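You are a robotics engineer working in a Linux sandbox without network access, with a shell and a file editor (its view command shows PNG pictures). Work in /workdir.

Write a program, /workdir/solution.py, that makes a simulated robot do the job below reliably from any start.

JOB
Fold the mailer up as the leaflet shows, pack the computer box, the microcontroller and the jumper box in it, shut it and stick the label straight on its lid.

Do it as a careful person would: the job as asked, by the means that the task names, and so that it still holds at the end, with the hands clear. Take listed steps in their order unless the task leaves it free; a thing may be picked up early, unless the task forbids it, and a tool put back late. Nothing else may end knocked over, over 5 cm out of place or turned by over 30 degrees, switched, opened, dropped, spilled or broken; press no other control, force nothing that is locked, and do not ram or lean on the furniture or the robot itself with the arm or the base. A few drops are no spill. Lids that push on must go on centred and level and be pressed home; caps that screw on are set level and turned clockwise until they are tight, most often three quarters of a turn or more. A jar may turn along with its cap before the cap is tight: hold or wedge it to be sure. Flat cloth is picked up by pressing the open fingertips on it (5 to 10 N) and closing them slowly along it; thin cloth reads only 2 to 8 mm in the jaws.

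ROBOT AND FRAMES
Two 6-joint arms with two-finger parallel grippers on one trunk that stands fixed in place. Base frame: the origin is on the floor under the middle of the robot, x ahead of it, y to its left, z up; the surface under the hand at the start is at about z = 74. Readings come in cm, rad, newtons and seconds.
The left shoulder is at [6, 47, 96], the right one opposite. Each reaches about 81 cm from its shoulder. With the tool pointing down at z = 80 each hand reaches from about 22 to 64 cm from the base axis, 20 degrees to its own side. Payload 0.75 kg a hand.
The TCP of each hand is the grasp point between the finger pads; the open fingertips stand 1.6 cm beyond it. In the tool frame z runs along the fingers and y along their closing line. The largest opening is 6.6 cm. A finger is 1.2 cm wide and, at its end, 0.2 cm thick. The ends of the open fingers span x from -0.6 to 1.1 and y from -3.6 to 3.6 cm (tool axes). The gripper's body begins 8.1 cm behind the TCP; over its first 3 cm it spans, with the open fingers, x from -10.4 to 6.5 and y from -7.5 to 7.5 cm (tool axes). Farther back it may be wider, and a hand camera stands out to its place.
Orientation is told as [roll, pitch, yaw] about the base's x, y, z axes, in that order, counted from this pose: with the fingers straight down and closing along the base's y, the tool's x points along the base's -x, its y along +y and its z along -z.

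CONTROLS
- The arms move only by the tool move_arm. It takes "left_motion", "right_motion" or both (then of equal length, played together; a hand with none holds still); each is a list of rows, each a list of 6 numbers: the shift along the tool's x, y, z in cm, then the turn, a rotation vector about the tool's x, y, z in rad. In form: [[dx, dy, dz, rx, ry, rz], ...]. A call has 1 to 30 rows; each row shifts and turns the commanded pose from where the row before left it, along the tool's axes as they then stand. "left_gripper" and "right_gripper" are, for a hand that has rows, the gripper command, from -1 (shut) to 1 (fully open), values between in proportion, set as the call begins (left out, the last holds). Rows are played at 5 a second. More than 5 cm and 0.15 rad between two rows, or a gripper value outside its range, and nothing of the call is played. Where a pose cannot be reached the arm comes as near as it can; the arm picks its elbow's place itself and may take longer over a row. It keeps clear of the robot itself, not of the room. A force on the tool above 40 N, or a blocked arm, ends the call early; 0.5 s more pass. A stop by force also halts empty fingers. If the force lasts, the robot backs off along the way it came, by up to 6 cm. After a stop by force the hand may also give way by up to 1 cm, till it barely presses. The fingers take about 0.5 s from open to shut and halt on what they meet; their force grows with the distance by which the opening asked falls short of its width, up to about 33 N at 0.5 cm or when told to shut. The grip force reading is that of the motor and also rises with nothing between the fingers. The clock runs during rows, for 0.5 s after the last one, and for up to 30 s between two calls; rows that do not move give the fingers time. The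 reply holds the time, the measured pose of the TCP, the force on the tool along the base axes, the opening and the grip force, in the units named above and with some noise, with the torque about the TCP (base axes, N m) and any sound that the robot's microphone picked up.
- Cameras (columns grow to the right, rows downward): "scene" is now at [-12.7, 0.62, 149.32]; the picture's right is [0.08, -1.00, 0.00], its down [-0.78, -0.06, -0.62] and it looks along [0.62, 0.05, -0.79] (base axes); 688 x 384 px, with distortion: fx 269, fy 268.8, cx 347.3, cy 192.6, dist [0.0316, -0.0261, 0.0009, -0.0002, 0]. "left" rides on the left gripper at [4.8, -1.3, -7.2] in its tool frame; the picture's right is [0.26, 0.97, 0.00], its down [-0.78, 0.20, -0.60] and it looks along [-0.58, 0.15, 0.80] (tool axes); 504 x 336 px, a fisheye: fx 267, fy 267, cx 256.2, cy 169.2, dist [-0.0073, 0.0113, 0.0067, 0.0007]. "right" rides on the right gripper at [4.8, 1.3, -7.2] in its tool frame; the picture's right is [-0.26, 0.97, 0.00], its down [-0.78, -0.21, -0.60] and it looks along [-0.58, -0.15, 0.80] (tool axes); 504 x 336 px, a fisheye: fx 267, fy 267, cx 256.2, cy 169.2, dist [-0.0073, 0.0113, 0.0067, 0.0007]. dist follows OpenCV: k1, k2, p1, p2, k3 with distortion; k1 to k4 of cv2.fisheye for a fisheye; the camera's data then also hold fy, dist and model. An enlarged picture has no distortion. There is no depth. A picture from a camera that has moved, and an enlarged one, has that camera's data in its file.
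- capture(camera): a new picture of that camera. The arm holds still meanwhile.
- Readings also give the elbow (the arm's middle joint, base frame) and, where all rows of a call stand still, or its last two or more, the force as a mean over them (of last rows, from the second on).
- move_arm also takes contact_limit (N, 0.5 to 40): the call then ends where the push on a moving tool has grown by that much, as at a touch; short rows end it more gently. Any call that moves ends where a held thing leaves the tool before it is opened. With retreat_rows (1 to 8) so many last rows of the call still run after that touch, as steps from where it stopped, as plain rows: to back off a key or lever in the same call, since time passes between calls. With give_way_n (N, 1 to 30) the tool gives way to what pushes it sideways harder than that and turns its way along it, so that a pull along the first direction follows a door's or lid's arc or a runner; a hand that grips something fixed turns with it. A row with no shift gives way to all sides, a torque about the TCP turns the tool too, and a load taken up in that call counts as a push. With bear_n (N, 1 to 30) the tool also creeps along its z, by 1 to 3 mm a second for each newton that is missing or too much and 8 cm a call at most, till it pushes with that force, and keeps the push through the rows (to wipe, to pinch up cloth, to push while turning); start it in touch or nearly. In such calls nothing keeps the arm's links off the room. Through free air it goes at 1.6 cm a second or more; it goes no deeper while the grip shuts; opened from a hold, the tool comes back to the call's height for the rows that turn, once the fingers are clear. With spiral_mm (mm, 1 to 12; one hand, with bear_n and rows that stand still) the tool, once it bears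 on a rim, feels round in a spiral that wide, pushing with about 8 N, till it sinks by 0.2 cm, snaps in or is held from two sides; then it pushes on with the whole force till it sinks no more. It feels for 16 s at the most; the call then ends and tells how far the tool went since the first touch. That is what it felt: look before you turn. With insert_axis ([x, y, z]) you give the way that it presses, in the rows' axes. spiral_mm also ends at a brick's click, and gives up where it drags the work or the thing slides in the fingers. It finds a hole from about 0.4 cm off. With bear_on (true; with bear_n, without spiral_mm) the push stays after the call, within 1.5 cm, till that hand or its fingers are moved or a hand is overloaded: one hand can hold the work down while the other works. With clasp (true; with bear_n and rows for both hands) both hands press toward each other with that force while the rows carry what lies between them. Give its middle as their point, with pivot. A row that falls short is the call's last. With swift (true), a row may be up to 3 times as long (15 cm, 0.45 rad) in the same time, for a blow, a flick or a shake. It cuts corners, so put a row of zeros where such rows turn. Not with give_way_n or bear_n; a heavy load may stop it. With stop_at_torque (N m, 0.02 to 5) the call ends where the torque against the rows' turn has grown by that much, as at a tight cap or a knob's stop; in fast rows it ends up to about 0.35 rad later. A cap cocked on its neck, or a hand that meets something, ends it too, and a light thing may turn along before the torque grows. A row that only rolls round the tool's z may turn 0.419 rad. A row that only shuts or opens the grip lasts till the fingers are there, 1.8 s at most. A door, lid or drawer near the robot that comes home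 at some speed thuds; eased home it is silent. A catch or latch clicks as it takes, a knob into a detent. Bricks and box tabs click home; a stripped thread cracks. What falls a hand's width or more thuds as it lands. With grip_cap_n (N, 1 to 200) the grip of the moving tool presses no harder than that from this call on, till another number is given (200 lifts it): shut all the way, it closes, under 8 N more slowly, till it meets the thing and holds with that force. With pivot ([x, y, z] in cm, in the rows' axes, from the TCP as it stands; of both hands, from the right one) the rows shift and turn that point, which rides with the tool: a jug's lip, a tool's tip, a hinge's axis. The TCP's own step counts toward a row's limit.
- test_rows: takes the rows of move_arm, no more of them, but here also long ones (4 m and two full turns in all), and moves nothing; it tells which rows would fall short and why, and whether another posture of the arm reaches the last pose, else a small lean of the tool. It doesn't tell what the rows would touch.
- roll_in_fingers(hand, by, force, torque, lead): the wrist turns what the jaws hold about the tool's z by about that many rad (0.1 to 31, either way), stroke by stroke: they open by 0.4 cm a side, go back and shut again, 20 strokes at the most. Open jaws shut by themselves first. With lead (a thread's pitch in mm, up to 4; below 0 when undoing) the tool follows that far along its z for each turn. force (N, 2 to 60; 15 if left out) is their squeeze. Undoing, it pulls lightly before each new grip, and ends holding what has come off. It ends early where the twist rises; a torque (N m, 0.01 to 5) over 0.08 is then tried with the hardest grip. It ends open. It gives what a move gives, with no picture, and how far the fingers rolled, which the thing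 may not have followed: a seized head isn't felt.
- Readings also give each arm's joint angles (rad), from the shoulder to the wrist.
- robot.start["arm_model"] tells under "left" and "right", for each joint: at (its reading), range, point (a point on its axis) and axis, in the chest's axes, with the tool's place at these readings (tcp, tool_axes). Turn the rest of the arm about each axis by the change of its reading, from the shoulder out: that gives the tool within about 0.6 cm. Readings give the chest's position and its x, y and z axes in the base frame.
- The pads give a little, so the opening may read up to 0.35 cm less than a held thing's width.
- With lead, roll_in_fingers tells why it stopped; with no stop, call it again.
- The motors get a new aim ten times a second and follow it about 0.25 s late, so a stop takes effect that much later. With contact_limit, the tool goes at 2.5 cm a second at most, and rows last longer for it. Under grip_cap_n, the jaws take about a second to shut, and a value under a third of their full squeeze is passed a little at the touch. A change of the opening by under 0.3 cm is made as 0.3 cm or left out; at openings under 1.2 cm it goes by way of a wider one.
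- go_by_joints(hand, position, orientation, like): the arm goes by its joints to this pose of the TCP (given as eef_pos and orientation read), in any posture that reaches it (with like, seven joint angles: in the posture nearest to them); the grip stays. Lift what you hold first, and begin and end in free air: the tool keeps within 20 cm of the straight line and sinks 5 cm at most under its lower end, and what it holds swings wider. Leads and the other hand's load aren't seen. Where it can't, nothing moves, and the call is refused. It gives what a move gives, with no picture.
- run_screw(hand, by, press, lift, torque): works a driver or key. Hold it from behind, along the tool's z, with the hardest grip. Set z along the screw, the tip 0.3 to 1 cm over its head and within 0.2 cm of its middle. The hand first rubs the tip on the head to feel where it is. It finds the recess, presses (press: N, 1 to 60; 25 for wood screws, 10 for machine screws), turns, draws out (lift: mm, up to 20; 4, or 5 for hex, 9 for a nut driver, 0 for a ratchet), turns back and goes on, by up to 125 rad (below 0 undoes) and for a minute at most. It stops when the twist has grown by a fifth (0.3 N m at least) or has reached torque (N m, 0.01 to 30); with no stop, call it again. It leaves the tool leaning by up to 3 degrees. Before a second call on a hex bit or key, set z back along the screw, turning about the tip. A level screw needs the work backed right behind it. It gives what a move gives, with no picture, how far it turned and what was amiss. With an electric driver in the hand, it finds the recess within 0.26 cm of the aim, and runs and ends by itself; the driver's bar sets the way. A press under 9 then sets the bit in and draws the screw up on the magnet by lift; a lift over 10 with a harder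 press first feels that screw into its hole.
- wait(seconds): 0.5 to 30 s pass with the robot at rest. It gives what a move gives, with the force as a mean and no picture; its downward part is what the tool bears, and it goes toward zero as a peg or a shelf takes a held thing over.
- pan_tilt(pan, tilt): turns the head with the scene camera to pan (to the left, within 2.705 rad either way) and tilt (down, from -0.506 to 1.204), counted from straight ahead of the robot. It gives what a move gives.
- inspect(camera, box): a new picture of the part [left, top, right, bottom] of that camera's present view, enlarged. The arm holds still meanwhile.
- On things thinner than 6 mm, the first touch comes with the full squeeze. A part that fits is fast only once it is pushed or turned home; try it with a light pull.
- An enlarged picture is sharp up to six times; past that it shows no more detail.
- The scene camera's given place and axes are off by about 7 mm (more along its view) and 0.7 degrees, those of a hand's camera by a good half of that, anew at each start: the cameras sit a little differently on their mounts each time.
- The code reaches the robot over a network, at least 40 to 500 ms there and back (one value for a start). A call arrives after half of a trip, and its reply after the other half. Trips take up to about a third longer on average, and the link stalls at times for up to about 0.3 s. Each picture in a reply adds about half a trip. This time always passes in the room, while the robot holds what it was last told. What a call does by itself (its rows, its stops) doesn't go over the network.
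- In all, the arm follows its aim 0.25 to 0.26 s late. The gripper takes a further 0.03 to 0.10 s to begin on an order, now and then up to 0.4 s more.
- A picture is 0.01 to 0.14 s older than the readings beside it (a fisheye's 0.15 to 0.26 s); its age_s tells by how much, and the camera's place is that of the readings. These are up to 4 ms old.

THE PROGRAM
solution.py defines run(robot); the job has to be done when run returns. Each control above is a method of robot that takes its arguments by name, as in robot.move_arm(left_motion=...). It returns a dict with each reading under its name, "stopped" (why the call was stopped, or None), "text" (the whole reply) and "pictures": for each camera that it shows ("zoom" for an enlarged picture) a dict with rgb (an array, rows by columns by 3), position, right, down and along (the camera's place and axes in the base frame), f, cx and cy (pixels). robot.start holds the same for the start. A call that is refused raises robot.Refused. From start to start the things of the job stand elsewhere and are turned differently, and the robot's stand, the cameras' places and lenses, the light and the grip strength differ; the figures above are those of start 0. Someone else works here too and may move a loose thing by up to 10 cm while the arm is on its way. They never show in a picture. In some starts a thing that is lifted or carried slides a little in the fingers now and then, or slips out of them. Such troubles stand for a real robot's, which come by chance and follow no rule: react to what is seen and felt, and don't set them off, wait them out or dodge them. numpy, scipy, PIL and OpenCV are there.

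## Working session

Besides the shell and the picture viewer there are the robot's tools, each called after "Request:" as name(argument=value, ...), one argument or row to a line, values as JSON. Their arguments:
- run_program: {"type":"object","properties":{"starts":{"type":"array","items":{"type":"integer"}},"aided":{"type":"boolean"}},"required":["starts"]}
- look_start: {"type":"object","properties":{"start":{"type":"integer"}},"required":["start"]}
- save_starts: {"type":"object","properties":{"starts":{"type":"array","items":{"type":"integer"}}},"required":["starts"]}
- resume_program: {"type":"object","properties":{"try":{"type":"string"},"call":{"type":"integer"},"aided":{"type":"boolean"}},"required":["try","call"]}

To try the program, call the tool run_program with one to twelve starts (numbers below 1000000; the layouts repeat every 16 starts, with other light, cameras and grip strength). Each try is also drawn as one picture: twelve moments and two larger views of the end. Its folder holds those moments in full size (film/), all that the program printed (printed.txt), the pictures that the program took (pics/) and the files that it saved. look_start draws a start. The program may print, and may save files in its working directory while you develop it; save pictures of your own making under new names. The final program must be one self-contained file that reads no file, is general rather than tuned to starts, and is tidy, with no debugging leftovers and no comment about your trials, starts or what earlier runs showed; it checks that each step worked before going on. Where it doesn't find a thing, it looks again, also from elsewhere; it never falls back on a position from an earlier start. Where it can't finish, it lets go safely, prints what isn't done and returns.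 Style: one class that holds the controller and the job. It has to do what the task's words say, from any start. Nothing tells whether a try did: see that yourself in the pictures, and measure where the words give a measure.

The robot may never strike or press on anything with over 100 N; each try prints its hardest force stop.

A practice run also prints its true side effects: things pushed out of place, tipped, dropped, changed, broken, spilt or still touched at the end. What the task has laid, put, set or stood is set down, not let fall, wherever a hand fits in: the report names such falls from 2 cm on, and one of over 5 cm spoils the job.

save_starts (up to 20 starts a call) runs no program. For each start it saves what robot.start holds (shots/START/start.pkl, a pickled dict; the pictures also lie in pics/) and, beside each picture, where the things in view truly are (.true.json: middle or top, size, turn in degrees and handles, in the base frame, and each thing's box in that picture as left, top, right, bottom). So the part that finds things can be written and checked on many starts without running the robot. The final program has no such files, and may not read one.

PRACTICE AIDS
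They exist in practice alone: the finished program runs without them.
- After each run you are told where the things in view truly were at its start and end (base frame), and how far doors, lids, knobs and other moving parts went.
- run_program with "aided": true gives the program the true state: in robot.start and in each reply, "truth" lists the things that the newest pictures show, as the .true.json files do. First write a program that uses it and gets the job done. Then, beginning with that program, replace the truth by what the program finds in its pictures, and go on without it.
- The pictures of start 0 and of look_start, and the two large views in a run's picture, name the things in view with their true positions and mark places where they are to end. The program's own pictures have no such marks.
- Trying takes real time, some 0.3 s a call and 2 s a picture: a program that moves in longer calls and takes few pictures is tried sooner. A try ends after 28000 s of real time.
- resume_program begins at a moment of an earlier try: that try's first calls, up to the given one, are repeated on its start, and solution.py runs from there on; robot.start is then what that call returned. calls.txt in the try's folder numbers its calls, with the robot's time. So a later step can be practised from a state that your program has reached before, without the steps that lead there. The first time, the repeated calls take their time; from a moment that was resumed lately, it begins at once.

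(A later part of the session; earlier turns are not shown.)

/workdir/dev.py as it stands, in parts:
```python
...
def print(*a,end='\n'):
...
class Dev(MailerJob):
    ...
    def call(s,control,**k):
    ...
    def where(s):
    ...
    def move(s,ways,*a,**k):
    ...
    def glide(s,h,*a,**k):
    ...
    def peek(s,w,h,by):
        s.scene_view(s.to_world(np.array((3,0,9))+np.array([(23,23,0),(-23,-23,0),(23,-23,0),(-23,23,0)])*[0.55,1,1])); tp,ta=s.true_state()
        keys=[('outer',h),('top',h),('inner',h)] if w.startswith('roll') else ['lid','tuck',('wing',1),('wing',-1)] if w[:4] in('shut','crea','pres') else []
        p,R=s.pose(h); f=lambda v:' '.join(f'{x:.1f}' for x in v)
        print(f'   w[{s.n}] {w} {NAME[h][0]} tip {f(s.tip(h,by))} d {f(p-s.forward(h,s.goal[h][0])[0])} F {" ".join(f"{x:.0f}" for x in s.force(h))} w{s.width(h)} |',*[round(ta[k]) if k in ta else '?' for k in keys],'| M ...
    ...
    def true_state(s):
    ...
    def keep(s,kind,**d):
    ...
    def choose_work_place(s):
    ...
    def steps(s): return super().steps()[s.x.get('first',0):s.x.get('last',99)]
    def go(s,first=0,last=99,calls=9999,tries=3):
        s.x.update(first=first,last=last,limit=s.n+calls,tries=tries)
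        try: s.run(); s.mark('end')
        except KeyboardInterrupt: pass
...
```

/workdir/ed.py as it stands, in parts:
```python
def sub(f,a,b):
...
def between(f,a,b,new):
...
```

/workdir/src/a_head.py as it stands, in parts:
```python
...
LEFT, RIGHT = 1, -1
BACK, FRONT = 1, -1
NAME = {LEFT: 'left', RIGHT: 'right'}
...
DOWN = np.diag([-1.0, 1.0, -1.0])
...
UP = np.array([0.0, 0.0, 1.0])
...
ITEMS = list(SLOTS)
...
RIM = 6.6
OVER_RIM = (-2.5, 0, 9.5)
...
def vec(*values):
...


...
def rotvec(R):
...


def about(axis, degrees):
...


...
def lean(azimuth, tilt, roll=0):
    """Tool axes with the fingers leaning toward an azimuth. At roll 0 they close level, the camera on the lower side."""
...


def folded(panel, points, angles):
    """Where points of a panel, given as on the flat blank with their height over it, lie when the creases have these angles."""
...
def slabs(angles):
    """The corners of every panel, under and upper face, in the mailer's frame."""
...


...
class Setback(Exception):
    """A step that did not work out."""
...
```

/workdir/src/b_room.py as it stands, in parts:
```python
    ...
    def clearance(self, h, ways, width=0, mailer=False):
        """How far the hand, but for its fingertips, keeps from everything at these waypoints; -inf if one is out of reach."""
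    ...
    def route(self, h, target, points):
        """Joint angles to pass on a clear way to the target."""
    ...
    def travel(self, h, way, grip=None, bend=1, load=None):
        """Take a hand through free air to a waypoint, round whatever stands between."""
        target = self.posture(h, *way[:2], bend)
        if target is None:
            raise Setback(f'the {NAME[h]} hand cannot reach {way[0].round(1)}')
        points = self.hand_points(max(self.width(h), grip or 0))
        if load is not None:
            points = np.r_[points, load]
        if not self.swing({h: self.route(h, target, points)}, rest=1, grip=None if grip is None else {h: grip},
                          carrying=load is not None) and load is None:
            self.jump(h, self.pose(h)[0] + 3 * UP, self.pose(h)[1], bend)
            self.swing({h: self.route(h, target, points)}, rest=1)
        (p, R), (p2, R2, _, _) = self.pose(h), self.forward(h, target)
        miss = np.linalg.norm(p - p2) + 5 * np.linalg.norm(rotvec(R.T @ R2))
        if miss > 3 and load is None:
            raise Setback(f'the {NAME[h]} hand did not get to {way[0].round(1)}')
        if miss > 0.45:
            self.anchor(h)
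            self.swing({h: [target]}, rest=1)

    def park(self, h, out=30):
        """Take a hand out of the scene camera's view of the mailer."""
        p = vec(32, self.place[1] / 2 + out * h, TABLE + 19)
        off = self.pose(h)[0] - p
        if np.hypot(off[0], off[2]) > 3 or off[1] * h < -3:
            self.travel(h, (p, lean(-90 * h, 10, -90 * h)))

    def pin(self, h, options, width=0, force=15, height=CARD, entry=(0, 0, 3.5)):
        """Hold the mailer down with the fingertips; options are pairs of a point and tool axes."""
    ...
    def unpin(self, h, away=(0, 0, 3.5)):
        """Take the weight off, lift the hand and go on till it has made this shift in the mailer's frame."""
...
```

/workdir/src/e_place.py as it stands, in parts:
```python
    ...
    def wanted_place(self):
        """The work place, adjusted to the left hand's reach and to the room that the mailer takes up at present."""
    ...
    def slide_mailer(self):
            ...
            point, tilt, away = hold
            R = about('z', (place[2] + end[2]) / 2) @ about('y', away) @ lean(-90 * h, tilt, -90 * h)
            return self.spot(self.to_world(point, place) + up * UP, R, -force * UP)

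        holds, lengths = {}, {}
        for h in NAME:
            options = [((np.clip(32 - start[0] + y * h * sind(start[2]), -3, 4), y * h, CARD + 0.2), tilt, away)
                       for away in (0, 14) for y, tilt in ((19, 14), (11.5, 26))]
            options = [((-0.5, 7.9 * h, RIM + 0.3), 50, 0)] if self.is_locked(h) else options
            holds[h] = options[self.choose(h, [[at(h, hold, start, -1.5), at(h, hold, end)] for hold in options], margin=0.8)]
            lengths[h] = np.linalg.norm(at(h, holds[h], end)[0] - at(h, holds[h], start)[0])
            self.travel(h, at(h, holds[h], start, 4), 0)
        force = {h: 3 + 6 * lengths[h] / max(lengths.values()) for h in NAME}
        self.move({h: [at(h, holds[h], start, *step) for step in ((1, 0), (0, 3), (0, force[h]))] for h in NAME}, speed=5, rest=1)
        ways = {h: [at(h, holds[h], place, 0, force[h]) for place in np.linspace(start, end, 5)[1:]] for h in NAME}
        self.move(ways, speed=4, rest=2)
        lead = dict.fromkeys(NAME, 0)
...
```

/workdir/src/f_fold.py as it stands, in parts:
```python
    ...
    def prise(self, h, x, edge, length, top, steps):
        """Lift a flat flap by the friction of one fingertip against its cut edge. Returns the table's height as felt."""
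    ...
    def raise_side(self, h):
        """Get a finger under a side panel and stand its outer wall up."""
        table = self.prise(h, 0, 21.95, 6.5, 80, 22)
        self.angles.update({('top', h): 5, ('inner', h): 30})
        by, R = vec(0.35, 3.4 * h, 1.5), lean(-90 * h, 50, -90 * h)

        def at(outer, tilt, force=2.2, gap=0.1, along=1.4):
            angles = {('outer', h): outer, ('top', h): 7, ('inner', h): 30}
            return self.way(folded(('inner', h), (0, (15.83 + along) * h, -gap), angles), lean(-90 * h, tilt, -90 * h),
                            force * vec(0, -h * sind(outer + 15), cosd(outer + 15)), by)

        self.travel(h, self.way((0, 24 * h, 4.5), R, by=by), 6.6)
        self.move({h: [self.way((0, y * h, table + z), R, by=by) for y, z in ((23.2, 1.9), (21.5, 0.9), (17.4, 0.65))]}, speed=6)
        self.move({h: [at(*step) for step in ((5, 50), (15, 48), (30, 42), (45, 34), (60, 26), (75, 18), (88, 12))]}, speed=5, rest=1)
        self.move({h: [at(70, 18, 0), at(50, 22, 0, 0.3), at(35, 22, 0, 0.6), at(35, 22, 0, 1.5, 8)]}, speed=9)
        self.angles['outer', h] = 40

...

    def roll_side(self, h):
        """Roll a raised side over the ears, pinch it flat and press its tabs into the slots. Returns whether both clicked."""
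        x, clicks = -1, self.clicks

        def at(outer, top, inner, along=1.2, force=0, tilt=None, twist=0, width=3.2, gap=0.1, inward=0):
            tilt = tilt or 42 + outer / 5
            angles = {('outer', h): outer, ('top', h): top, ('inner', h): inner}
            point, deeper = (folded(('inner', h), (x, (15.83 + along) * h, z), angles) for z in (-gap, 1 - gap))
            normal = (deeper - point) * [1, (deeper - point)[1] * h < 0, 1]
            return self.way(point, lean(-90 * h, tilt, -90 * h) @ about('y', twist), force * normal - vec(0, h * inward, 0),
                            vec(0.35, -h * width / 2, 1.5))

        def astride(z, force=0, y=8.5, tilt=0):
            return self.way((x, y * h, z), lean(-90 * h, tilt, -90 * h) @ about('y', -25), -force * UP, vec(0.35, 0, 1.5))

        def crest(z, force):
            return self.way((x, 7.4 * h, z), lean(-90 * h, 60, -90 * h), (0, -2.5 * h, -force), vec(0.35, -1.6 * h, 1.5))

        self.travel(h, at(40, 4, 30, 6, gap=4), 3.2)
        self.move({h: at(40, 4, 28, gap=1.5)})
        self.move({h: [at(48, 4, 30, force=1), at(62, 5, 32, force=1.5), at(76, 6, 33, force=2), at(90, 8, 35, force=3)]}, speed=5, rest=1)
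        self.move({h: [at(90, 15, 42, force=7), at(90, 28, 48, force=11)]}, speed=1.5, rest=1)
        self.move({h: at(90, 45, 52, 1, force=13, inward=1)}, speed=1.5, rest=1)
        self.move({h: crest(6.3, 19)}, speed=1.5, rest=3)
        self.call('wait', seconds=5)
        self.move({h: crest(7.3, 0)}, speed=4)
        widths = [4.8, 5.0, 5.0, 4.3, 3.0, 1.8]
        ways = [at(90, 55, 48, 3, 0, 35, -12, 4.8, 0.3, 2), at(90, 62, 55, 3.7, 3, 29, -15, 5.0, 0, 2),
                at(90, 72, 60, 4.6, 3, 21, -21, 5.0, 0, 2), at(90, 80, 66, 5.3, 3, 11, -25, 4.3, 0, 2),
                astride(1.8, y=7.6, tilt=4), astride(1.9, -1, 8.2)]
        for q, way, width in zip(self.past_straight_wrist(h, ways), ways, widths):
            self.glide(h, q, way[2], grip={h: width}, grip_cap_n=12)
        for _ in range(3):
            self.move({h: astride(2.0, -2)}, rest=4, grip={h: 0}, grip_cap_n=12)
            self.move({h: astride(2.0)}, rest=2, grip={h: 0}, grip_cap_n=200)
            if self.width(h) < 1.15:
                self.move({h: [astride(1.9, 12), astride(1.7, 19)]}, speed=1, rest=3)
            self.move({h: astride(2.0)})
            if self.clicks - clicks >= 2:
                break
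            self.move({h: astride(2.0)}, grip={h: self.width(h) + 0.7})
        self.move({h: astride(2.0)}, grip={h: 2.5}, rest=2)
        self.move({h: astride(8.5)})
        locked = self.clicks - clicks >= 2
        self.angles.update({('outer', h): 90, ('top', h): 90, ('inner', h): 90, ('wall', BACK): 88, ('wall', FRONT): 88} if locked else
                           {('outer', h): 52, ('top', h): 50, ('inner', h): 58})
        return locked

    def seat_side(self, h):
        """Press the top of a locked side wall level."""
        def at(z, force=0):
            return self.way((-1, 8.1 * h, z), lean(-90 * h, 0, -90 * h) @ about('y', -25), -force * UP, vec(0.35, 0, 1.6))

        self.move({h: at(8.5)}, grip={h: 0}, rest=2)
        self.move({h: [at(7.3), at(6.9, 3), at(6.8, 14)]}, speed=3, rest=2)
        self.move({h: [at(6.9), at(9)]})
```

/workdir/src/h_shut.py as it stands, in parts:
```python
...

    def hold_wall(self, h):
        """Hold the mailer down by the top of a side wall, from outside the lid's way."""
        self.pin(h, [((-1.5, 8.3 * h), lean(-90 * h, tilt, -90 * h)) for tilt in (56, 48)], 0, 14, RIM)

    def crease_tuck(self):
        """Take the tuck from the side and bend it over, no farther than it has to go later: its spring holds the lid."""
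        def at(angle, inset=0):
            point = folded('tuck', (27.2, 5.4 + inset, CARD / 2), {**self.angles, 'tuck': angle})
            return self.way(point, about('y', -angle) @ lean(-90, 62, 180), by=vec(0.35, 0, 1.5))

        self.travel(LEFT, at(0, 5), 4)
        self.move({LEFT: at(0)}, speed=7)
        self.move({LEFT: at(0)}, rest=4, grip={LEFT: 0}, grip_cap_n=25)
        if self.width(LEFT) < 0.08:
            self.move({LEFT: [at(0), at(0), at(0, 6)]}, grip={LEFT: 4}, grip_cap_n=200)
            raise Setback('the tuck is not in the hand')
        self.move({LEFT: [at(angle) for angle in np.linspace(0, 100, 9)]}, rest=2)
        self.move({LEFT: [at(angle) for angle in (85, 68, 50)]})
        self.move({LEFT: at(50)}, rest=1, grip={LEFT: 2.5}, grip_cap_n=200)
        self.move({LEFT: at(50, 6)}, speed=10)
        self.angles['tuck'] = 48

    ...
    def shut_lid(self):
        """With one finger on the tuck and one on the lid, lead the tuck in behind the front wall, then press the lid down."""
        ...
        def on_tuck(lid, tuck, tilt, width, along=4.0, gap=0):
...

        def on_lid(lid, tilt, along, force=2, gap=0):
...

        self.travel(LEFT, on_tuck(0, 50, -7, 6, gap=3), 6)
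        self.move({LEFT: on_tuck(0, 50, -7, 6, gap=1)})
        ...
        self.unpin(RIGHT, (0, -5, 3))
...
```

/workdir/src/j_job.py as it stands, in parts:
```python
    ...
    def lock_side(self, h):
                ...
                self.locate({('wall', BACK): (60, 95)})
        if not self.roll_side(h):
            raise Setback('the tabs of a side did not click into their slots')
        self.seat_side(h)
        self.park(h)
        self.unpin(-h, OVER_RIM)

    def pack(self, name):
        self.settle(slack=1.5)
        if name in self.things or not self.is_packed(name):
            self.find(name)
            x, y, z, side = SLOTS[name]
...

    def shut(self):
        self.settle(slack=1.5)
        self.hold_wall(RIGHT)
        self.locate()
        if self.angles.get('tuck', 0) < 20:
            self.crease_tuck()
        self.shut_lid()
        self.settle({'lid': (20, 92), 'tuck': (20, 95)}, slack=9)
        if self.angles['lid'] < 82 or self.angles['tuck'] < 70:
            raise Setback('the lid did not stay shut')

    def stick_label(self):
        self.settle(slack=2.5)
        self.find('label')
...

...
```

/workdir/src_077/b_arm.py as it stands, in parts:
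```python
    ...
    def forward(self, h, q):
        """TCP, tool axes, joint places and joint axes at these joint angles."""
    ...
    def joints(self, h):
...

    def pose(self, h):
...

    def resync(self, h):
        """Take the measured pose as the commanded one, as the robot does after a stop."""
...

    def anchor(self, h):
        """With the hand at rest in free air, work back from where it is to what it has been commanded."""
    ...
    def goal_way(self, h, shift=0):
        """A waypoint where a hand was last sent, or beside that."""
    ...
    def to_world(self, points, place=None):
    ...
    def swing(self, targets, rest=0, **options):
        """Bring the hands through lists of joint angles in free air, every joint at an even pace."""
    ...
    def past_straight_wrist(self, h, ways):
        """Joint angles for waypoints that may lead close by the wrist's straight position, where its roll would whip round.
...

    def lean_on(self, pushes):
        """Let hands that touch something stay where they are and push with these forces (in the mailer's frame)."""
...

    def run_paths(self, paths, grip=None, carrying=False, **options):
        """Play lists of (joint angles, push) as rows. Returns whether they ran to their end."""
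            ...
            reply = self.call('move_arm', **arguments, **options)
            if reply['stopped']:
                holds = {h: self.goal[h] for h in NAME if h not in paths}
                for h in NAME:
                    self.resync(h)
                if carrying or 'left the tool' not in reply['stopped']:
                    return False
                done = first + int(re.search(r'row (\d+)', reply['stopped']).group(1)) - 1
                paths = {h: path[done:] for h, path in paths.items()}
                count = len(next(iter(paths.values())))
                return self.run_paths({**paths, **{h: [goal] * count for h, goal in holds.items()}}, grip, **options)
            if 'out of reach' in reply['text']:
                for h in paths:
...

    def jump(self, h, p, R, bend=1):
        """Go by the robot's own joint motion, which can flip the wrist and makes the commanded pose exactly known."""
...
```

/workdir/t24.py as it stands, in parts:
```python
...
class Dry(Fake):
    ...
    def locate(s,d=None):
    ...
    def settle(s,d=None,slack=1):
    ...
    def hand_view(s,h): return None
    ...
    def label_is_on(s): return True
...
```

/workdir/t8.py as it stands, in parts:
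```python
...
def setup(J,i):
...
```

View /workdir/tmp/b.png

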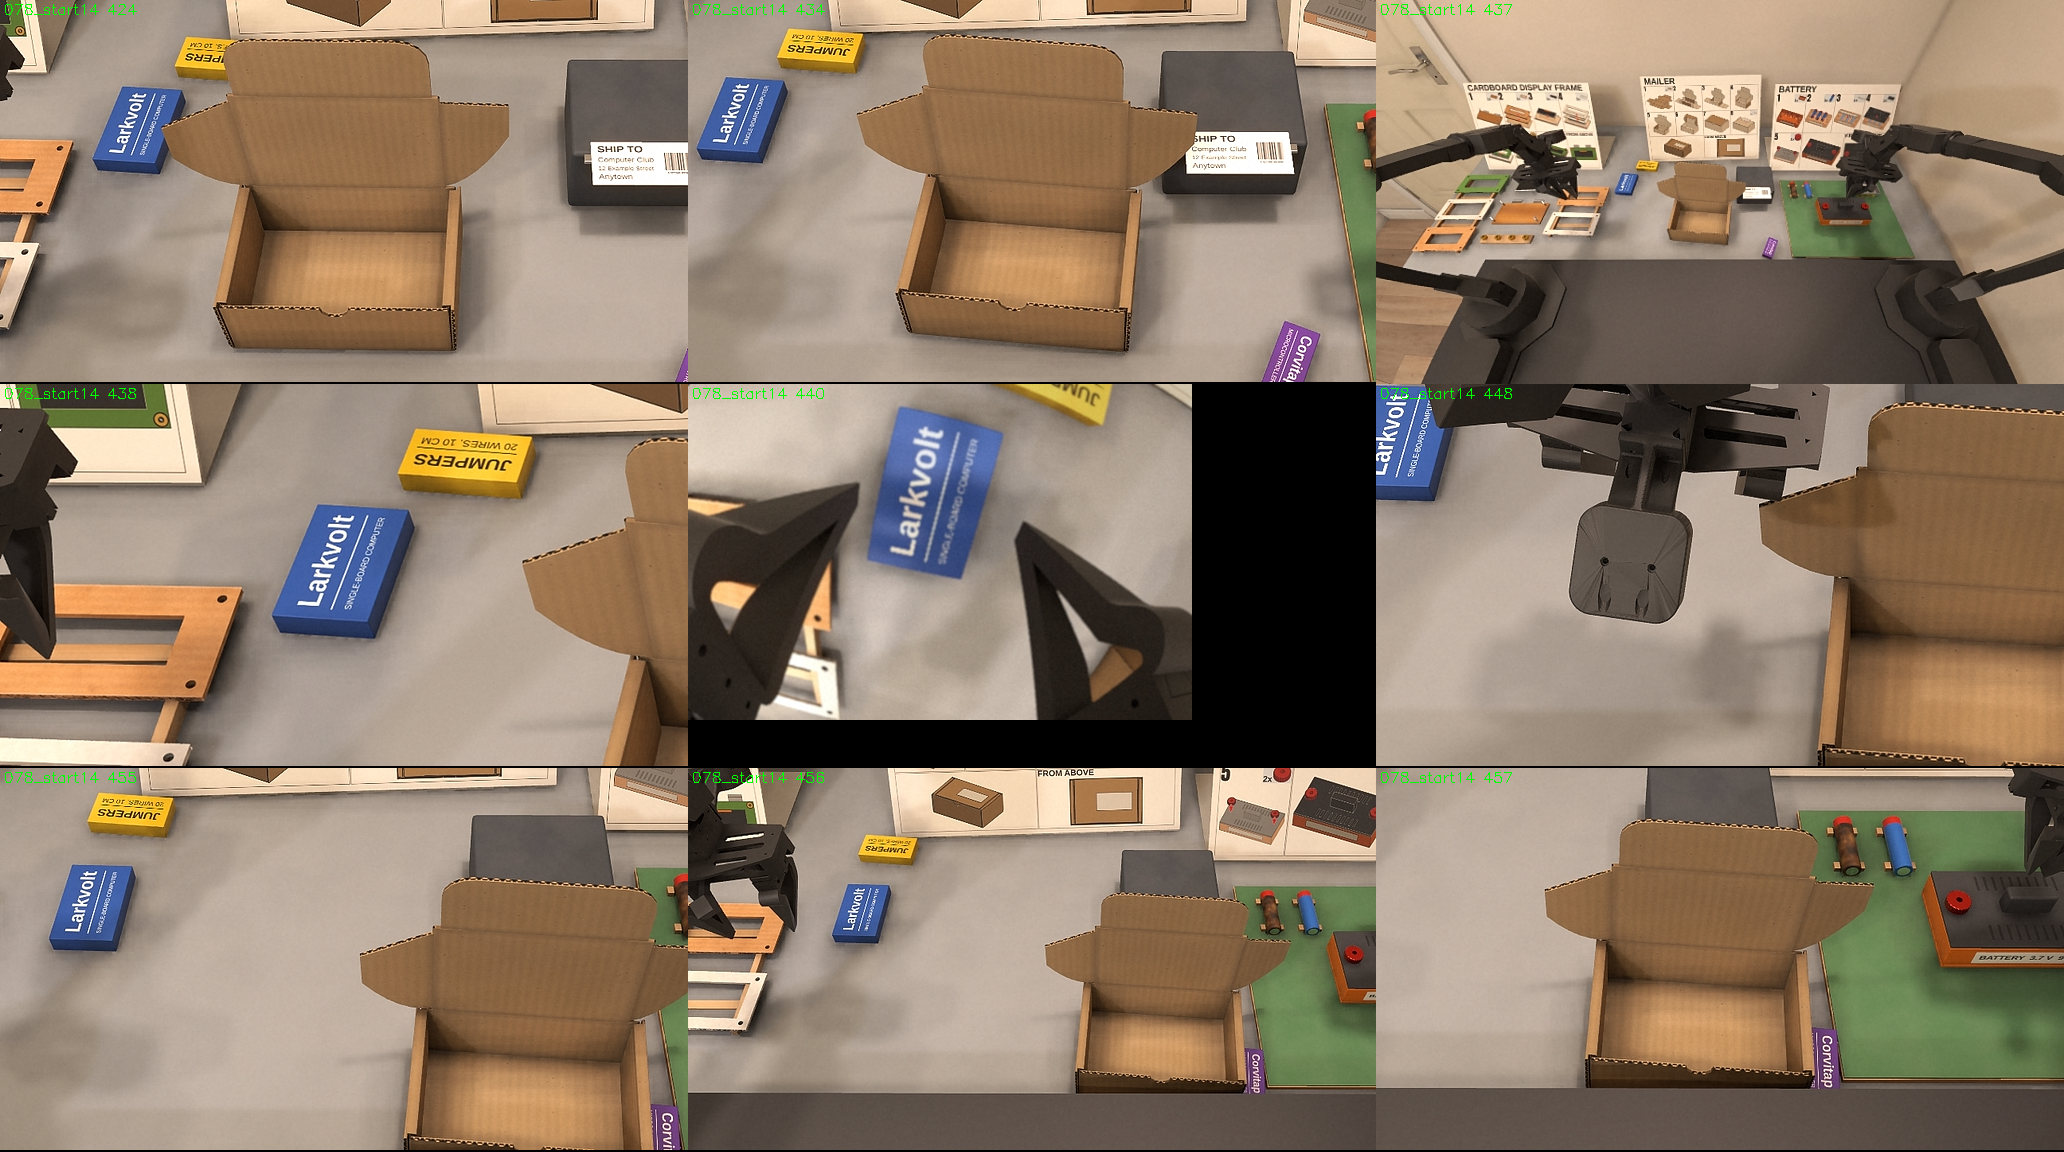

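```bash
cd /workdir; cat t24.py fake.py load.py ed.py build.py| head -150
```

```text
# dry run of the whole job with ideal arms and perfect sight
from fake import *
from t8 import setup
from multiprocessing import Pool
class Dry(Fake):
    robot=types.SimpleNamespace(Refused=ZeroDivisionError)
    def calibrate(s): pass
    def find(s,name): s.things[name]=s.true[name]; return s.true[name]
    def find_strip(s): pass
    def locate(s,d=None):
        for p in d or {}: s.angles.setdefault(p,0)
    def settle(s,d=None,slack=1):
        s.place=s.place+s.rng.uniform(-1,1,3)*vec(.6,.6,2)*(s.n>0)
        super().settle(d,slack)
    def hand_view(s,h): return None
    def fit_thing(s,cam,name,pose): return pose
    def is_packed(s,n): return n in s.inside
    def see_held_label(s): return True
    def label_is_on(s): return True
    def carry(s,name,target,side=0,height=8):
        s.held=SIZES[name][1]-0.1; super().carry(name,target,side,height); s.held=0.3; s.true[name]=target
        if height==8: s.inside.add(name)
    def persist(s,step,*a):
        try: step(*a)
        except Setback as e: s.notes.append(f'SETBACK {step.__name__} {a} {e}')
def one(i):
    c=Dry(); c.rng=np.random.default_rng(i); c.packed=set(); c.offset={h:c.rng.normal(0,1,6)*[.01,.01,.01,.04,.03,.05] for h in NAME}; T=setup(c,i%16); c.true=dict(c.things); c.angles={}; c.inside=set(); c.table={}; c.lim=0
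    m=T['mailer']; c.place=vec(*m['centre'][:2],(m['yaw']+270)%360-180); L=c.things['label']; c.strip=(L[1]-8,L[1]+51,L[0]+22)
    t=time.time(); c.run(); return f'{i}: calls {c.n} rows {c.rows} {time.time()-t:.0f}s\n   '+'\n   '.join(dict.fromkeys(n for n in c.notes if 'SETBACK' in n or 'reach' in n or 'jump' in n or min([float(v) for v in re.findall(r", (-?\d+\.\d)\)",n)])<-0.75))
if __name__=='__main__':
    with Pool(2) as p: print(*p.map(one,map(int,sys.argv[1:])),sep='\n')
# offline dry run: ideal arms, reports tight spots
from load import *
class Fake(MailerJob):
    lim=0.8; card=False; quiet=False
    def __init__(s,run='062_start3',n=294):
        s.__dict__.update(pickle.load(open(f'/workdir/runs/{run}/state_{n}.pkl','rb'))); s.w={1:0,-1:0}; s.strip=(-99,99,75); s.label_grip=vec(*LABEL_GRIP); s.n=0; s.rows=0; s.notes=[]; s.held=0.3
        s.reading['stopped']=None
    def joints(s,h): return s.goal[h][0]
    def width(s,h): return s.w[h]
    def force(s,h): return -s.goal[h][1]
    def anchor(s,h): pass
    def call(s,control,**k): s.n+=1; return {}
    def where(s):
        f=sys._getframe(); out=[]
        while f:
            if f.f_code.co_name not in('where','call','move','run_paths','swing','run','<module>','lean_on','glide') and f.f_locals.get('self') is s: out.append(f'{f.f_code.co_name}:{f.f_lineno}')
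            f=f.f_back
        return '<'.join(out[:2])
    def run_paths(s,paths,grip=None,carrying=False,**o):
        w=s.where()
        for h,g in (grip or {}).items(): s.w[h]=g or (s.held if 'grip_cap_n' in o else 0)
        if w.startswith('roll_side') and o.get('grip_cap_n')==200: s.clicks+=2
        for h,path in paths.items():
            s.n+=1+len(path)//31; s.rows+=len(path); card=s.card or w.startswith('travel')
            sol=s.solids(h); N=['deck','table']+list(s.things)+['mat','cells','case','frames']+list(map(str,PANELS))+['hand']*12; P=s.hand_points(s.w[h]); G=[]
            Q=np.array([s.goal[h][0]]+[q for q,_ in path]); jump=np.abs(np.diff(Q,axis=0)).max()
            for q,push in path[::2]+path[-1:]:
                g=s.gaps(h,q,P,sol); p,R,_,_=s.forward(h,q); p2,R2=s.order(h,q,push); qq=s.inverse(h,p2,R2,q)
                if qq is None: s.notes.append(f'{w} h{h} command out of reach')
                else: g[0]=s.gaps(h,qq,P,[c[:1] for c in sol])[0]-1.2
                g[1]+=1.6
                if not w.startswith('travel'): g[6+len(s.things):6+len(s.things)+len(PANELS)]=s.gaps(h,q,P[P[:,2]<-5],sol)[6+len(s.things):6+len(s.things)+len(PANELS)] if s.card else 9
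                G.append(g)
            g=np.min(G,0); bad=[(N[i],round(float(g[i]),1)) for i in np.argsort(g)[:3] if g[i]<s.lim and not(N[i] in ITEMS and g[i]>-1.0 and ('carry' in w or 'pin' in w))]
            if bad or jump>0.35: s.notes.append(f'{w} h{h} {bad}'+(f' jump {jump:.2f}' if jump>0.35 else ''))
            s.goal[h]=path[-1]
        return True
    def jump(s,h,p,R,bend=1): s.goal[h]=s.posture(h,p,R,bend),np.zeros(3)
    def report(s,tag=''):
        print(f'-- {tag} calls {s.n} rows {s.rows}',*dict.fromkeys(s.notes),sep='\n   '); s.notes=[]
import glob,re,ast,pickle,time,sys,types,json
exec(''.join(open(f).read() for f in sorted(glob.glob('/workdir/src/[a-y]_*.py'))))
np.set_printoptions(precision=2,suppress=True,linewidth=200)
def loadpic(f):
    c=json.load(open(f.replace('.png','.json'))); c['rgb']=cv2.imread(f)[:,:,::-1].copy(); return c
def job(run,n):
    J=MailerJob.__new__(MailerJob); J.__dict__.update(pickle.load(open(f'/workdir/runs/{run}/state_{n}.pkl','rb'))); return J
def sub(f,a,b):
    s=open(f).read(); assert s.count(a)==1,(f,a[:60],s.count(a)); open(f,'w').write(s.replace(a,b))
def between(f,a,b,new):
    s=open(f).read(); i=s.index(a); j=s.index(b,i) if b else len(s); open(f,'w').write(s[:i]+new+s[j:])
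import sys,glob,base64,zlib
src=''.join(open(f).read() for f in sorted(glob.glob('src/[a-y]_*.py')))
if sys.argv[1:2]==['final']:
    open('solution.py','w').write(src+open('src/z_run.py').read()); sys.exit()
sts=[]
for t,n in zip(sys.argv[1::2],sys.argv[2::2]):
    b=base64.b64encode(zlib.compress(open(f'runs/{t}/state_{n}.pkl','rb').read())).decode()
    sts.append(f'pickle.loads(__import__("zlib").decompress(__import__("base64").b64decode("{b}")))')
s=src+open('dev.py').read()+'\nSTATES=['+','.join(sts)+''']
def start(robot):
    if not STATES: return Dev(robot)
    key=lambda s: abs(s['reading']['time_s']-robot.start['time_s'])+np.abs(np.array(s['reading']['left_eef_pos'])-robot.start['left_eef_pos']).sum()
    return Dev(robot,min(STATES,key=key))
'''+open('exp.py').read()
compile(s,'solution.py','exec'); open('solution.py','w').write(s)
```

```bash
cd /workdir; cp -r src src_078; cat > e1.py <<'E'
from ed import *
f='src/b_arm.py'
between(f,"            if reply['stopped']:\n","            if 'out of reach' in reply","""            if reply['stopped']:
                holds = {h: self.goal[h] for h in NAME if h not in paths}
                done = first + int((re.findall(r'row (\\d+)', reply['stopped']) or [1])[0]) - 1
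                for h in NAME:
                    self.resync(h, paths[h][max(0, min(done, len(paths[h])) - 1)][0] if h in paths else holds[h][0])
                if carrying or 'left the tool' not in reply['stopped']:
                    return False
                paths = {h: path[min(done, len(path) - 1):] for h, path in paths.items()}
                count = len(next(iter(paths.values())))
                return self.run_paths({**paths, **{h: [goal] * count for h, goal in holds.items()}}, grip, **options)
""")
between(f,"    def resync(self, h):","    def anchor",'''    def resync(self, h, stopped_at=None):
        """Take the measured pose as the commanded one, as the robot does at a stop; the hand may have sagged since then."""
        turn = Rotation.from_euler('xyz', self.reading[NAME[h] + '_orientation']).as_matrix()
        sag = 0 if stopped_at is None else np.clip(self.forward(h, stopped_at)[0][2] - self.pose(h)[0][2], 0, 0.8)
        self.command[h] = vec(*self.reading[NAME[h] + '_eef_pos']) + sag * UP, turn @ DOWN
        self.goal[h] = self.joints(h), np.zeros(3)

''')
sub(f,'''    def lean_on(self''','''    def set_grip(self, h, width, cap=200, rows=5):
        """Open or shut the fingers while the hand stays as it is."""
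        self.run_paths({h: [self.goal[h]] * rows}, grip={h: width}, grip_cap_n=cap)

    def lean_on(self''')
f='src/b_room.py'
between(f,"        if not self.swing({h: self.route(h, target, points)}, rest=1, grip","    def park",'''        if not self.swing({h: self.route(h, target, points)}, rest=1, grip=None if grip is None else {h: grip},
                          carrying=load is not None):
            if load is None:
                self.jump(h, self.pose(h)[0] + 3 * UP, self.pose(h)[1], bend)
            elif self.reading['stopped']:
                return
            self.swing({h: self.route(h, target, points)}, rest=1, carrying=load is not None)
        (p, R), (p2, R2, _, _) = self.pose(h), self.forward(h, target)
        miss = np.linalg.norm(p - p2) + 5 * np.linalg.norm(rotvec(R.T @ R2))
        if miss > 3:
            raise Setback(f'the {NAME[h]} hand did not get to {way[0].round(1)}')
        if miss > 0.45:
            self.anchor(h)
            self.swing({h: [target]}, rest=1)

''')
f='src/f_fold.py'
sub(f,"table = self.prise(h, 0, 21.95, 6.5, 80, 22)","table = self.prise(h, 0, 21.95, 6.5, 58, 17)")
sub(f,"((23.2, 1.9), (21.5, 0.9), (17.4, 0.65))","((23.4, 1.6), (22.3, 0.65), (17.4, 0.65))")
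sub(f,"self.angles.update({('top', h): 5, ('inner', h): 30})","self.angles.update({('top', h): 8, ('inner', h): 20})")
between(f,"    def roll_side","    def seat_side",'''    def roll_side(self, h):
        """Roll a raised side over the ears, pinch it flat and press its tabs into the slots.

        The crease of the wall's top has to give before that of the inner wall, so the finger pushes close to it."""
        x, clicks = -1, self.clicks

        def at(outer, top, inner, along=0.9, force=0, tilt=None, twist=0, width=3.2, gap=0.1, inward=0):
            tilt = tilt or 42 + outer / 5
            angles = {('outer', h): outer, ('top', h): top, ('inner', h): inner}
            point, deeper = (folded(('inner', h), (x, (15.83 + along) * h, z), angles) for z in (-gap, 1 - gap))
            normal = (deeper - point) * [1, (deeper - point)[1] * h < 0, 1]
            return self.way(point, lean(-90 * h, tilt, -90 * h) @ about('y', twist), force * normal - vec(0, h * inward, 0),
                            vec(0.35, -h * width / 2, 1.5))

        def astride(z, force=0):
            return self.way((x, 8.5 * h, z), lean(-90 * h, 0, -90 * h) @ about('y', -25), -force * UP, vec(0.35, 0, 1.5))

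        def crest(z, force):
            return self.way((x, 7.4 * h, z), lean(-90 * h, 60, -90 * h), (0, -2.5 * h, -force), vec(0.35, -1.6 * h, 1.5))

        self.travel(h, at(40, 6, 22, 6, gap=4), 3.2)
        self.move({h: at(40, 6, 22, gap=1.5)})
        self.move({h: [at(48, 6, 22, force=1), at(62, 7, 23, force=1.5), at(76, 8, 24, force=2), at(90, 10, 26, force=3)]}, speed=5, rest=1)
        self.move({h: [at(90, 18, 32, force=7), at(90, 32, 38, force=11)]}, speed=1.5, rest=1)
        self.move({h: at(90, 50, 45, force=13, inward=1)}, speed=1.5, rest=1)
        self.move({h: crest(6.3, 19)}, speed=1.5, rest=3)
        self.call('wait', seconds=5)
        self.move({h: crest(7.3, 0)}, speed=4)
        widths = [4.8, 5.0, 5.0, 4.5, 3.7]
        ways = [at(90, 55, 48, 3, 0, 35, -12, 4.8, 0.3, 2), at(90, 62, 55, 3.7, 3, 29, -15, 5.0, 0, 2),
                at(90, 72, 60, 4.6, 3, 21, -21, 5.0, 0, 2), at(90, 80, 66, 5.3, 3, 11, -25, 4.5, 0, 2), astride(1.7, -1)]
        for q, way, width in zip(self.past_straight_wrist(h, ways), ways, widths):
            self.glide(h, q, way[2], grip={h: width}, grip_cap_n=12)
        for _ in range(4):
            self.set_grip(h, 0, 12)
            self.set_grip(h, 0, rows=3)
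            if self.width(h) < 1.15:
                self.move({h: [astride(1.7, 12), astride(1.5, 19)]}, speed=1, rest=3)
                self.move({h: astride(1.7)})
                if self.clicks - clicks >= 2:
                    break
            self.set_grip(h, self.width(h) + 0.7, rows=2)
            self.move({h: astride(1.7, -1)})
        self.set_grip(h, 2.5, rows=3)
        self.move({h: astride(8.5)})
        self.angles.update({('outer', h): 90, ('top', h): 90, ('inner', h): 90, ('wall', BACK): 88, ('wall', FRONT): 88})

''')
f='src/j_job.py'
sub(f,'''        if not self.roll_side(h):
            raise Setback('the tabs of a side did not click into their slots')
        self.seat_side(h)
        self.park(h)
        self.unpin(-h, OVER_RIM)
''','''        self.roll_side(h)
        self.seat_side(h)
        self.park(h)
        self.unpin(-h, OVER_RIM)
        self.settle({('outer', h): (45, 90)}, slack=9)
        if self.angles['outer', h] < 75:
            self.angles.update({('top', h): 50, ('inner', h): 58})
            raise Setback('the tabs of a side did not stay in their slots')
        self.angles['outer', h] = 90
''')
between(f,"    def shut(self):","    def stick_label",'''    def shut(self):
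        self.settle(slack=1.5)
        self.hold_wall(RIGHT)
        self.locate()
        if self.angles.get('tuck', 0) < 20:
            self.crease_tuck()
        self.shut_lid()
        self.settle(slack=9)
        self.see_lid()
        if self.angles['lid'] < 85:
            raise Setback('the lid did not stay shut')

''')
sub(f,"tries=3):","tries=4):")
f='src/h_shut.py'
between(f,"    def hold_wall","    def crease_tuck",'''    def hold_wall(self, h):
        """Hold the mailer down from outside the lid's way, with the flat of a finger on a side wall."""
        self.pin(h, [((-0.5, 8.25 * h), lean(-90 * h, tilt, roll * h)) for tilt in (70, 64, 58) for roll in (-90, 90)], 0, 10, RIM)

''')
between(f,"        self.travel(LEFT, on_tuck(0, 50",None,'''        first = self.angles.get('lid', 0)
        if first < 25:
            self.travel(LEFT, on_tuck(0, 50, -7, 6, gap=3), 6)
            self.move({LEFT: on_tuck(0, 50, -7, 6, gap=1)})
            self.move({LEFT: [on_tuck(*step, 6) for step in ((0, 55, -8), (5, 75, -12), (12, 95, -10))]}, speed=4)
            self.move({LEFT: on_tuck(14, 97, -8, 4.7)}, grip={LEFT: 4.7}, speed=2, rest=1)
            self.move({LEFT: [on_tuck(*step, 4.7) for step in ((20, 100, -3), (30, 104, 5), (48, 110, 17))]}, speed=4)
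        elif first < 65:
            self.travel(LEFT, on_tuck(first, 55, 15, 4.7, gap=3), 4.7)
            self.move({LEFT: [on_tuck(first, tuck, 17, 4.7) for tuck in (55, 75, 95, 110)]}, speed=4)
        if first < 65:
            self.move({LEFT: [on_tuck(*step, 4.7) for step in ((55, 112, 22), (62, 113, 26))]}, speed=3)
            self.move({LEFT: on_tuck(71, 110, 26, 4.7, 3.8)}, speed=3)
            self.move({LEFT: [on_lid(74, 18, 8.2), on_lid(77, 10, 9.3)]}, speed=3)
        else:
            self.travel(LEFT, on_lid(first, 10, 9.3, 0, 3), 4.7)
        self.move({LEFT: [on_lid(84, 8, 9.3), on_lid(90, 8, 9.3, 4), on_lid(92, 8, 9.3, 7)]}, speed=3, rest=1)
        self.lean_on({RIGHT: 0 * UP})
        self.move({RIGHT: self.goal_way(RIGHT, 0.3 * UP - 5 * self.pose(RIGHT)[1][:, 2])}, speed=5)
        self.call('wait', seconds=15)
        self.move({LEFT: [on_lid(90, 8, 9.3, 0), on_lid(90, 8, 9.3, 0, 5)]}, speed=6)
        self.angles.update({'lid': 90, 'tuck': 90})

    def see_lid(self):
        """Tell from the side how far the lid is down; from the head it looks the same shut and ajar."""
        self.travel(LEFT, self.way((0, 20, 11), lean(-90, 28, 0)), 6.6)
        cam, fits = self.hand_view(LEFT), []
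        for lid, tuck in ((90, 90), (80, 97), (70, 100), (58, 65), (45, 60)):
            parts = slabs({**self.angles, 'lid': lid, 'tuck': tuck})
            _, share = self.fit_shape(cam, 'card', lambda v: [self.to_world(part, v) for part in parts], self.place,
                                      vec(0.3, 0.3, 1.5), (0.6, 0.3))
            fits.append((share + 0.05 * (lid == 90), lid, tuck))
        _, self.angles['lid'], self.angles['tuck'] = max(fits)
''')
f='src/e_place.py'
sub(f,"[((-0.5, 7.9 * h, RIM + 0.3), 50, 0)]","[((-0.5, 6.3 * h, RIM + 0.1), 50, 0)]")
sub('t24.py',"    def label_is_on(s): return True\n","""    def label_is_on(s): return True
    def fit_shape(s,cam,kind,shape,start,*a): return start,0.5
    def choose(s,h,options,*a,**k):
        i=super().choose(h,options,*a,**k)
        if 'hold_wall' in s.where()+'<'+sys._getframe(2).f_code.co_name: s.notes.append(f'reach: hold_wall option {i}')
        return i
""")
sub('fake.py',"w.startswith('roll_side') and","'roll_side' in w and")
sub('dev.py',"else ['lid','tuck'","else [('top',h),('inner',h),('ear',1,1),('ear',-1,1)] if w[:5]=='prise' else ['lid','tuck'")
sub('dev.py',"    def see_held_label(s):","""    def see_lid(s):
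        s.keep('lid0',place=s.place,angles=dict(s.angles)); super().see_lid(); tp,ta=s.true_state(); print(f'  [{s.n}] see_lid',s.angles['lid'],'true',ta.get('lid'),ta.get('tuck'))
    def see_held_label(s):""")
E
python3 e1.py && OMP_NUM_THREADS=1 python3 t24.py 0 3 5 14 | cut -c1-200
```

```text
The job is done.
The job is done.
The job is done.
The job is done.
0: calls 369 rows 2857 53s
   reach: hold_wall option 1
3: calls 341 rows 2673 49s
   reach: hold_wall option 0
5: calls 360 rows 2853 47s
   fold_ear:1185<turn_ears_in:1596 h-1 [] jump 0.41
   reach: hold_wall option 5
14: calls 369 rows 2844 47s
   reach: hold_wall option 4
```

```bash
cd /workdir; cat > t38.py <<'E'
from t24 import *
def one(i):
    c=Dry(); c.rng=np.random.default_rng(i); c.packed=set(ITEMS); c.offset={h:np.zeros(6) for h in NAME}; T=setup(c,i%16)
    for k in ITEMS: c.things.pop(k)
    L=c.things['label']; c.strip=(L[1]-8,L[1]+51,L[0]+22); c.choose_work_place()
    c.angles={('wall',1):90,('wall',-1):90,**{(k,h):90 for k in('outer','top','inner','wing') for h in NAME}}
    out=f'{i:2d} label {L[:2].round(0)}'
    for y in (None,6.5):
        c.place=c.wanted_place()
        if y: c.place[1]=np.clip(c.place[1],-1,6.5)
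        out+=f' | y {c.place[1]:4.1f}'
        for tilt in (70,64):
            for roll in (-90,90):
                R=lean(90,tilt,-roll); w=[c.way((-1,-8.25,RIM+.25+up),R) for up in (-0.7,4)]
                out+=f' {c.clearance(RIGHT,w):5.1f}'
    return out
for i in range(16): print(one(i))
E
python3 t38.py
```

```text
 0 label [ 41. -26.] | y -0.5   0.2   0.8   1.4   1.1 | y -0.5   0.2   0.8   1.4   1.1
 1 label [ 49. -33.] | y -1.0   6.1   1.6   6.6   1.9 | y -1.0   6.1   1.6   6.6   1.9
 2 label [ 42. -18.] | y  8.1   0.5   0.9   1.5   1.2 | y  6.5   0.2   0.9   1.4   1.2
 3 label [ 48. -23.] | y  2.4   3.4   1.6   3.7   1.9 | y  2.4   3.4   1.6   3.7   1.9
 4 label [ 43. -18.] | y  8.1   0.6   0.9   1.6   1.2 | y  6.5   0.2   0.9   1.4   1.2
 5 label [ 42. -18.] | y  7.3   0.4   0.8   1.5   1.1 | y  6.5   0.2   0.8   1.4   1.1
 6 label [ 48. -22.] | y  3.5   3.8   1.6   4.1   1.9 | y  3.5   3.8   1.6   4.1   1.9
 7 label [ 40. -17.] | y  9.0   0.2   0.8   1.4   1.1 | y  6.5   0.2   0.8   1.4   1.1
 8 label [ 41. -27.] | y -1.0   0.2   0.8   1.4   1.1 | y -1.0   0.2   0.8   1.4   1.1
 9 label [ 47. -18.] | y  7.6   3.2   1.6   3.5   1.9 | y  6.5   3.2   1.6   3.4   1.9
10 label [ 44. -17.] | y  8.3   0.6   1.1   1.6   1.4 | y  6.5   0.2   1.1   1.4   1.4
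11 label [ 43. -18.] | y  7.4   0.6   1.0   1.6   1.3 | y  6.5   0.2   1.0   1.4   1.3
12 label [ 44. -33.] | y -1.0   3.4   1.1   4.5   1.4 | y -1.0   3.4   1.1   4.5   1.4
13 label [ 49. -17.] | y  8.8   4.7   1.6   4.9   1.9 | y  6.5   4.7   1.6   4.9   1.9
14 label [ 41. -11.] | y 12.5   0.2   0.8   1.4   1.1 | y  6.5   0.2   0.8   1.4   1.1
15 label [ 46. -22.] | y  3.3   1.9   1.5   2.4   1.8 | y  3.3   1.9   1.5   2.4   1.8
```

```bash
cd /workdir; python3 - <<'E'
from ed import *
sub('src/h_shut.py',"[((-0.5, 8.25 * h), lean(-90 * h, tilt, roll * h)) for tilt in (70, 64, 58) for roll in (-90, 90)]","[((-0.5, 8.25 * h), lean(-90 * h, 68, roll * h)) for roll in (-90, 90)]")
E
cat > exp.py <<'E'
@guarded
def run(c):
    c.watch=('roll_side','shut_lid','prise')
    c.go(calls=760,tries=2)
E
OMP_NUM_THREADS=1 python3 t24.py 0 14 | cut -c1-200; python3 build.py
```

```text
The job is done.
The job is done.
0: calls 369 rows 2857 52s
   reach: hold_wall option 1
14: calls 369 rows 2869 49s
   reach: hold_wall option 1
```

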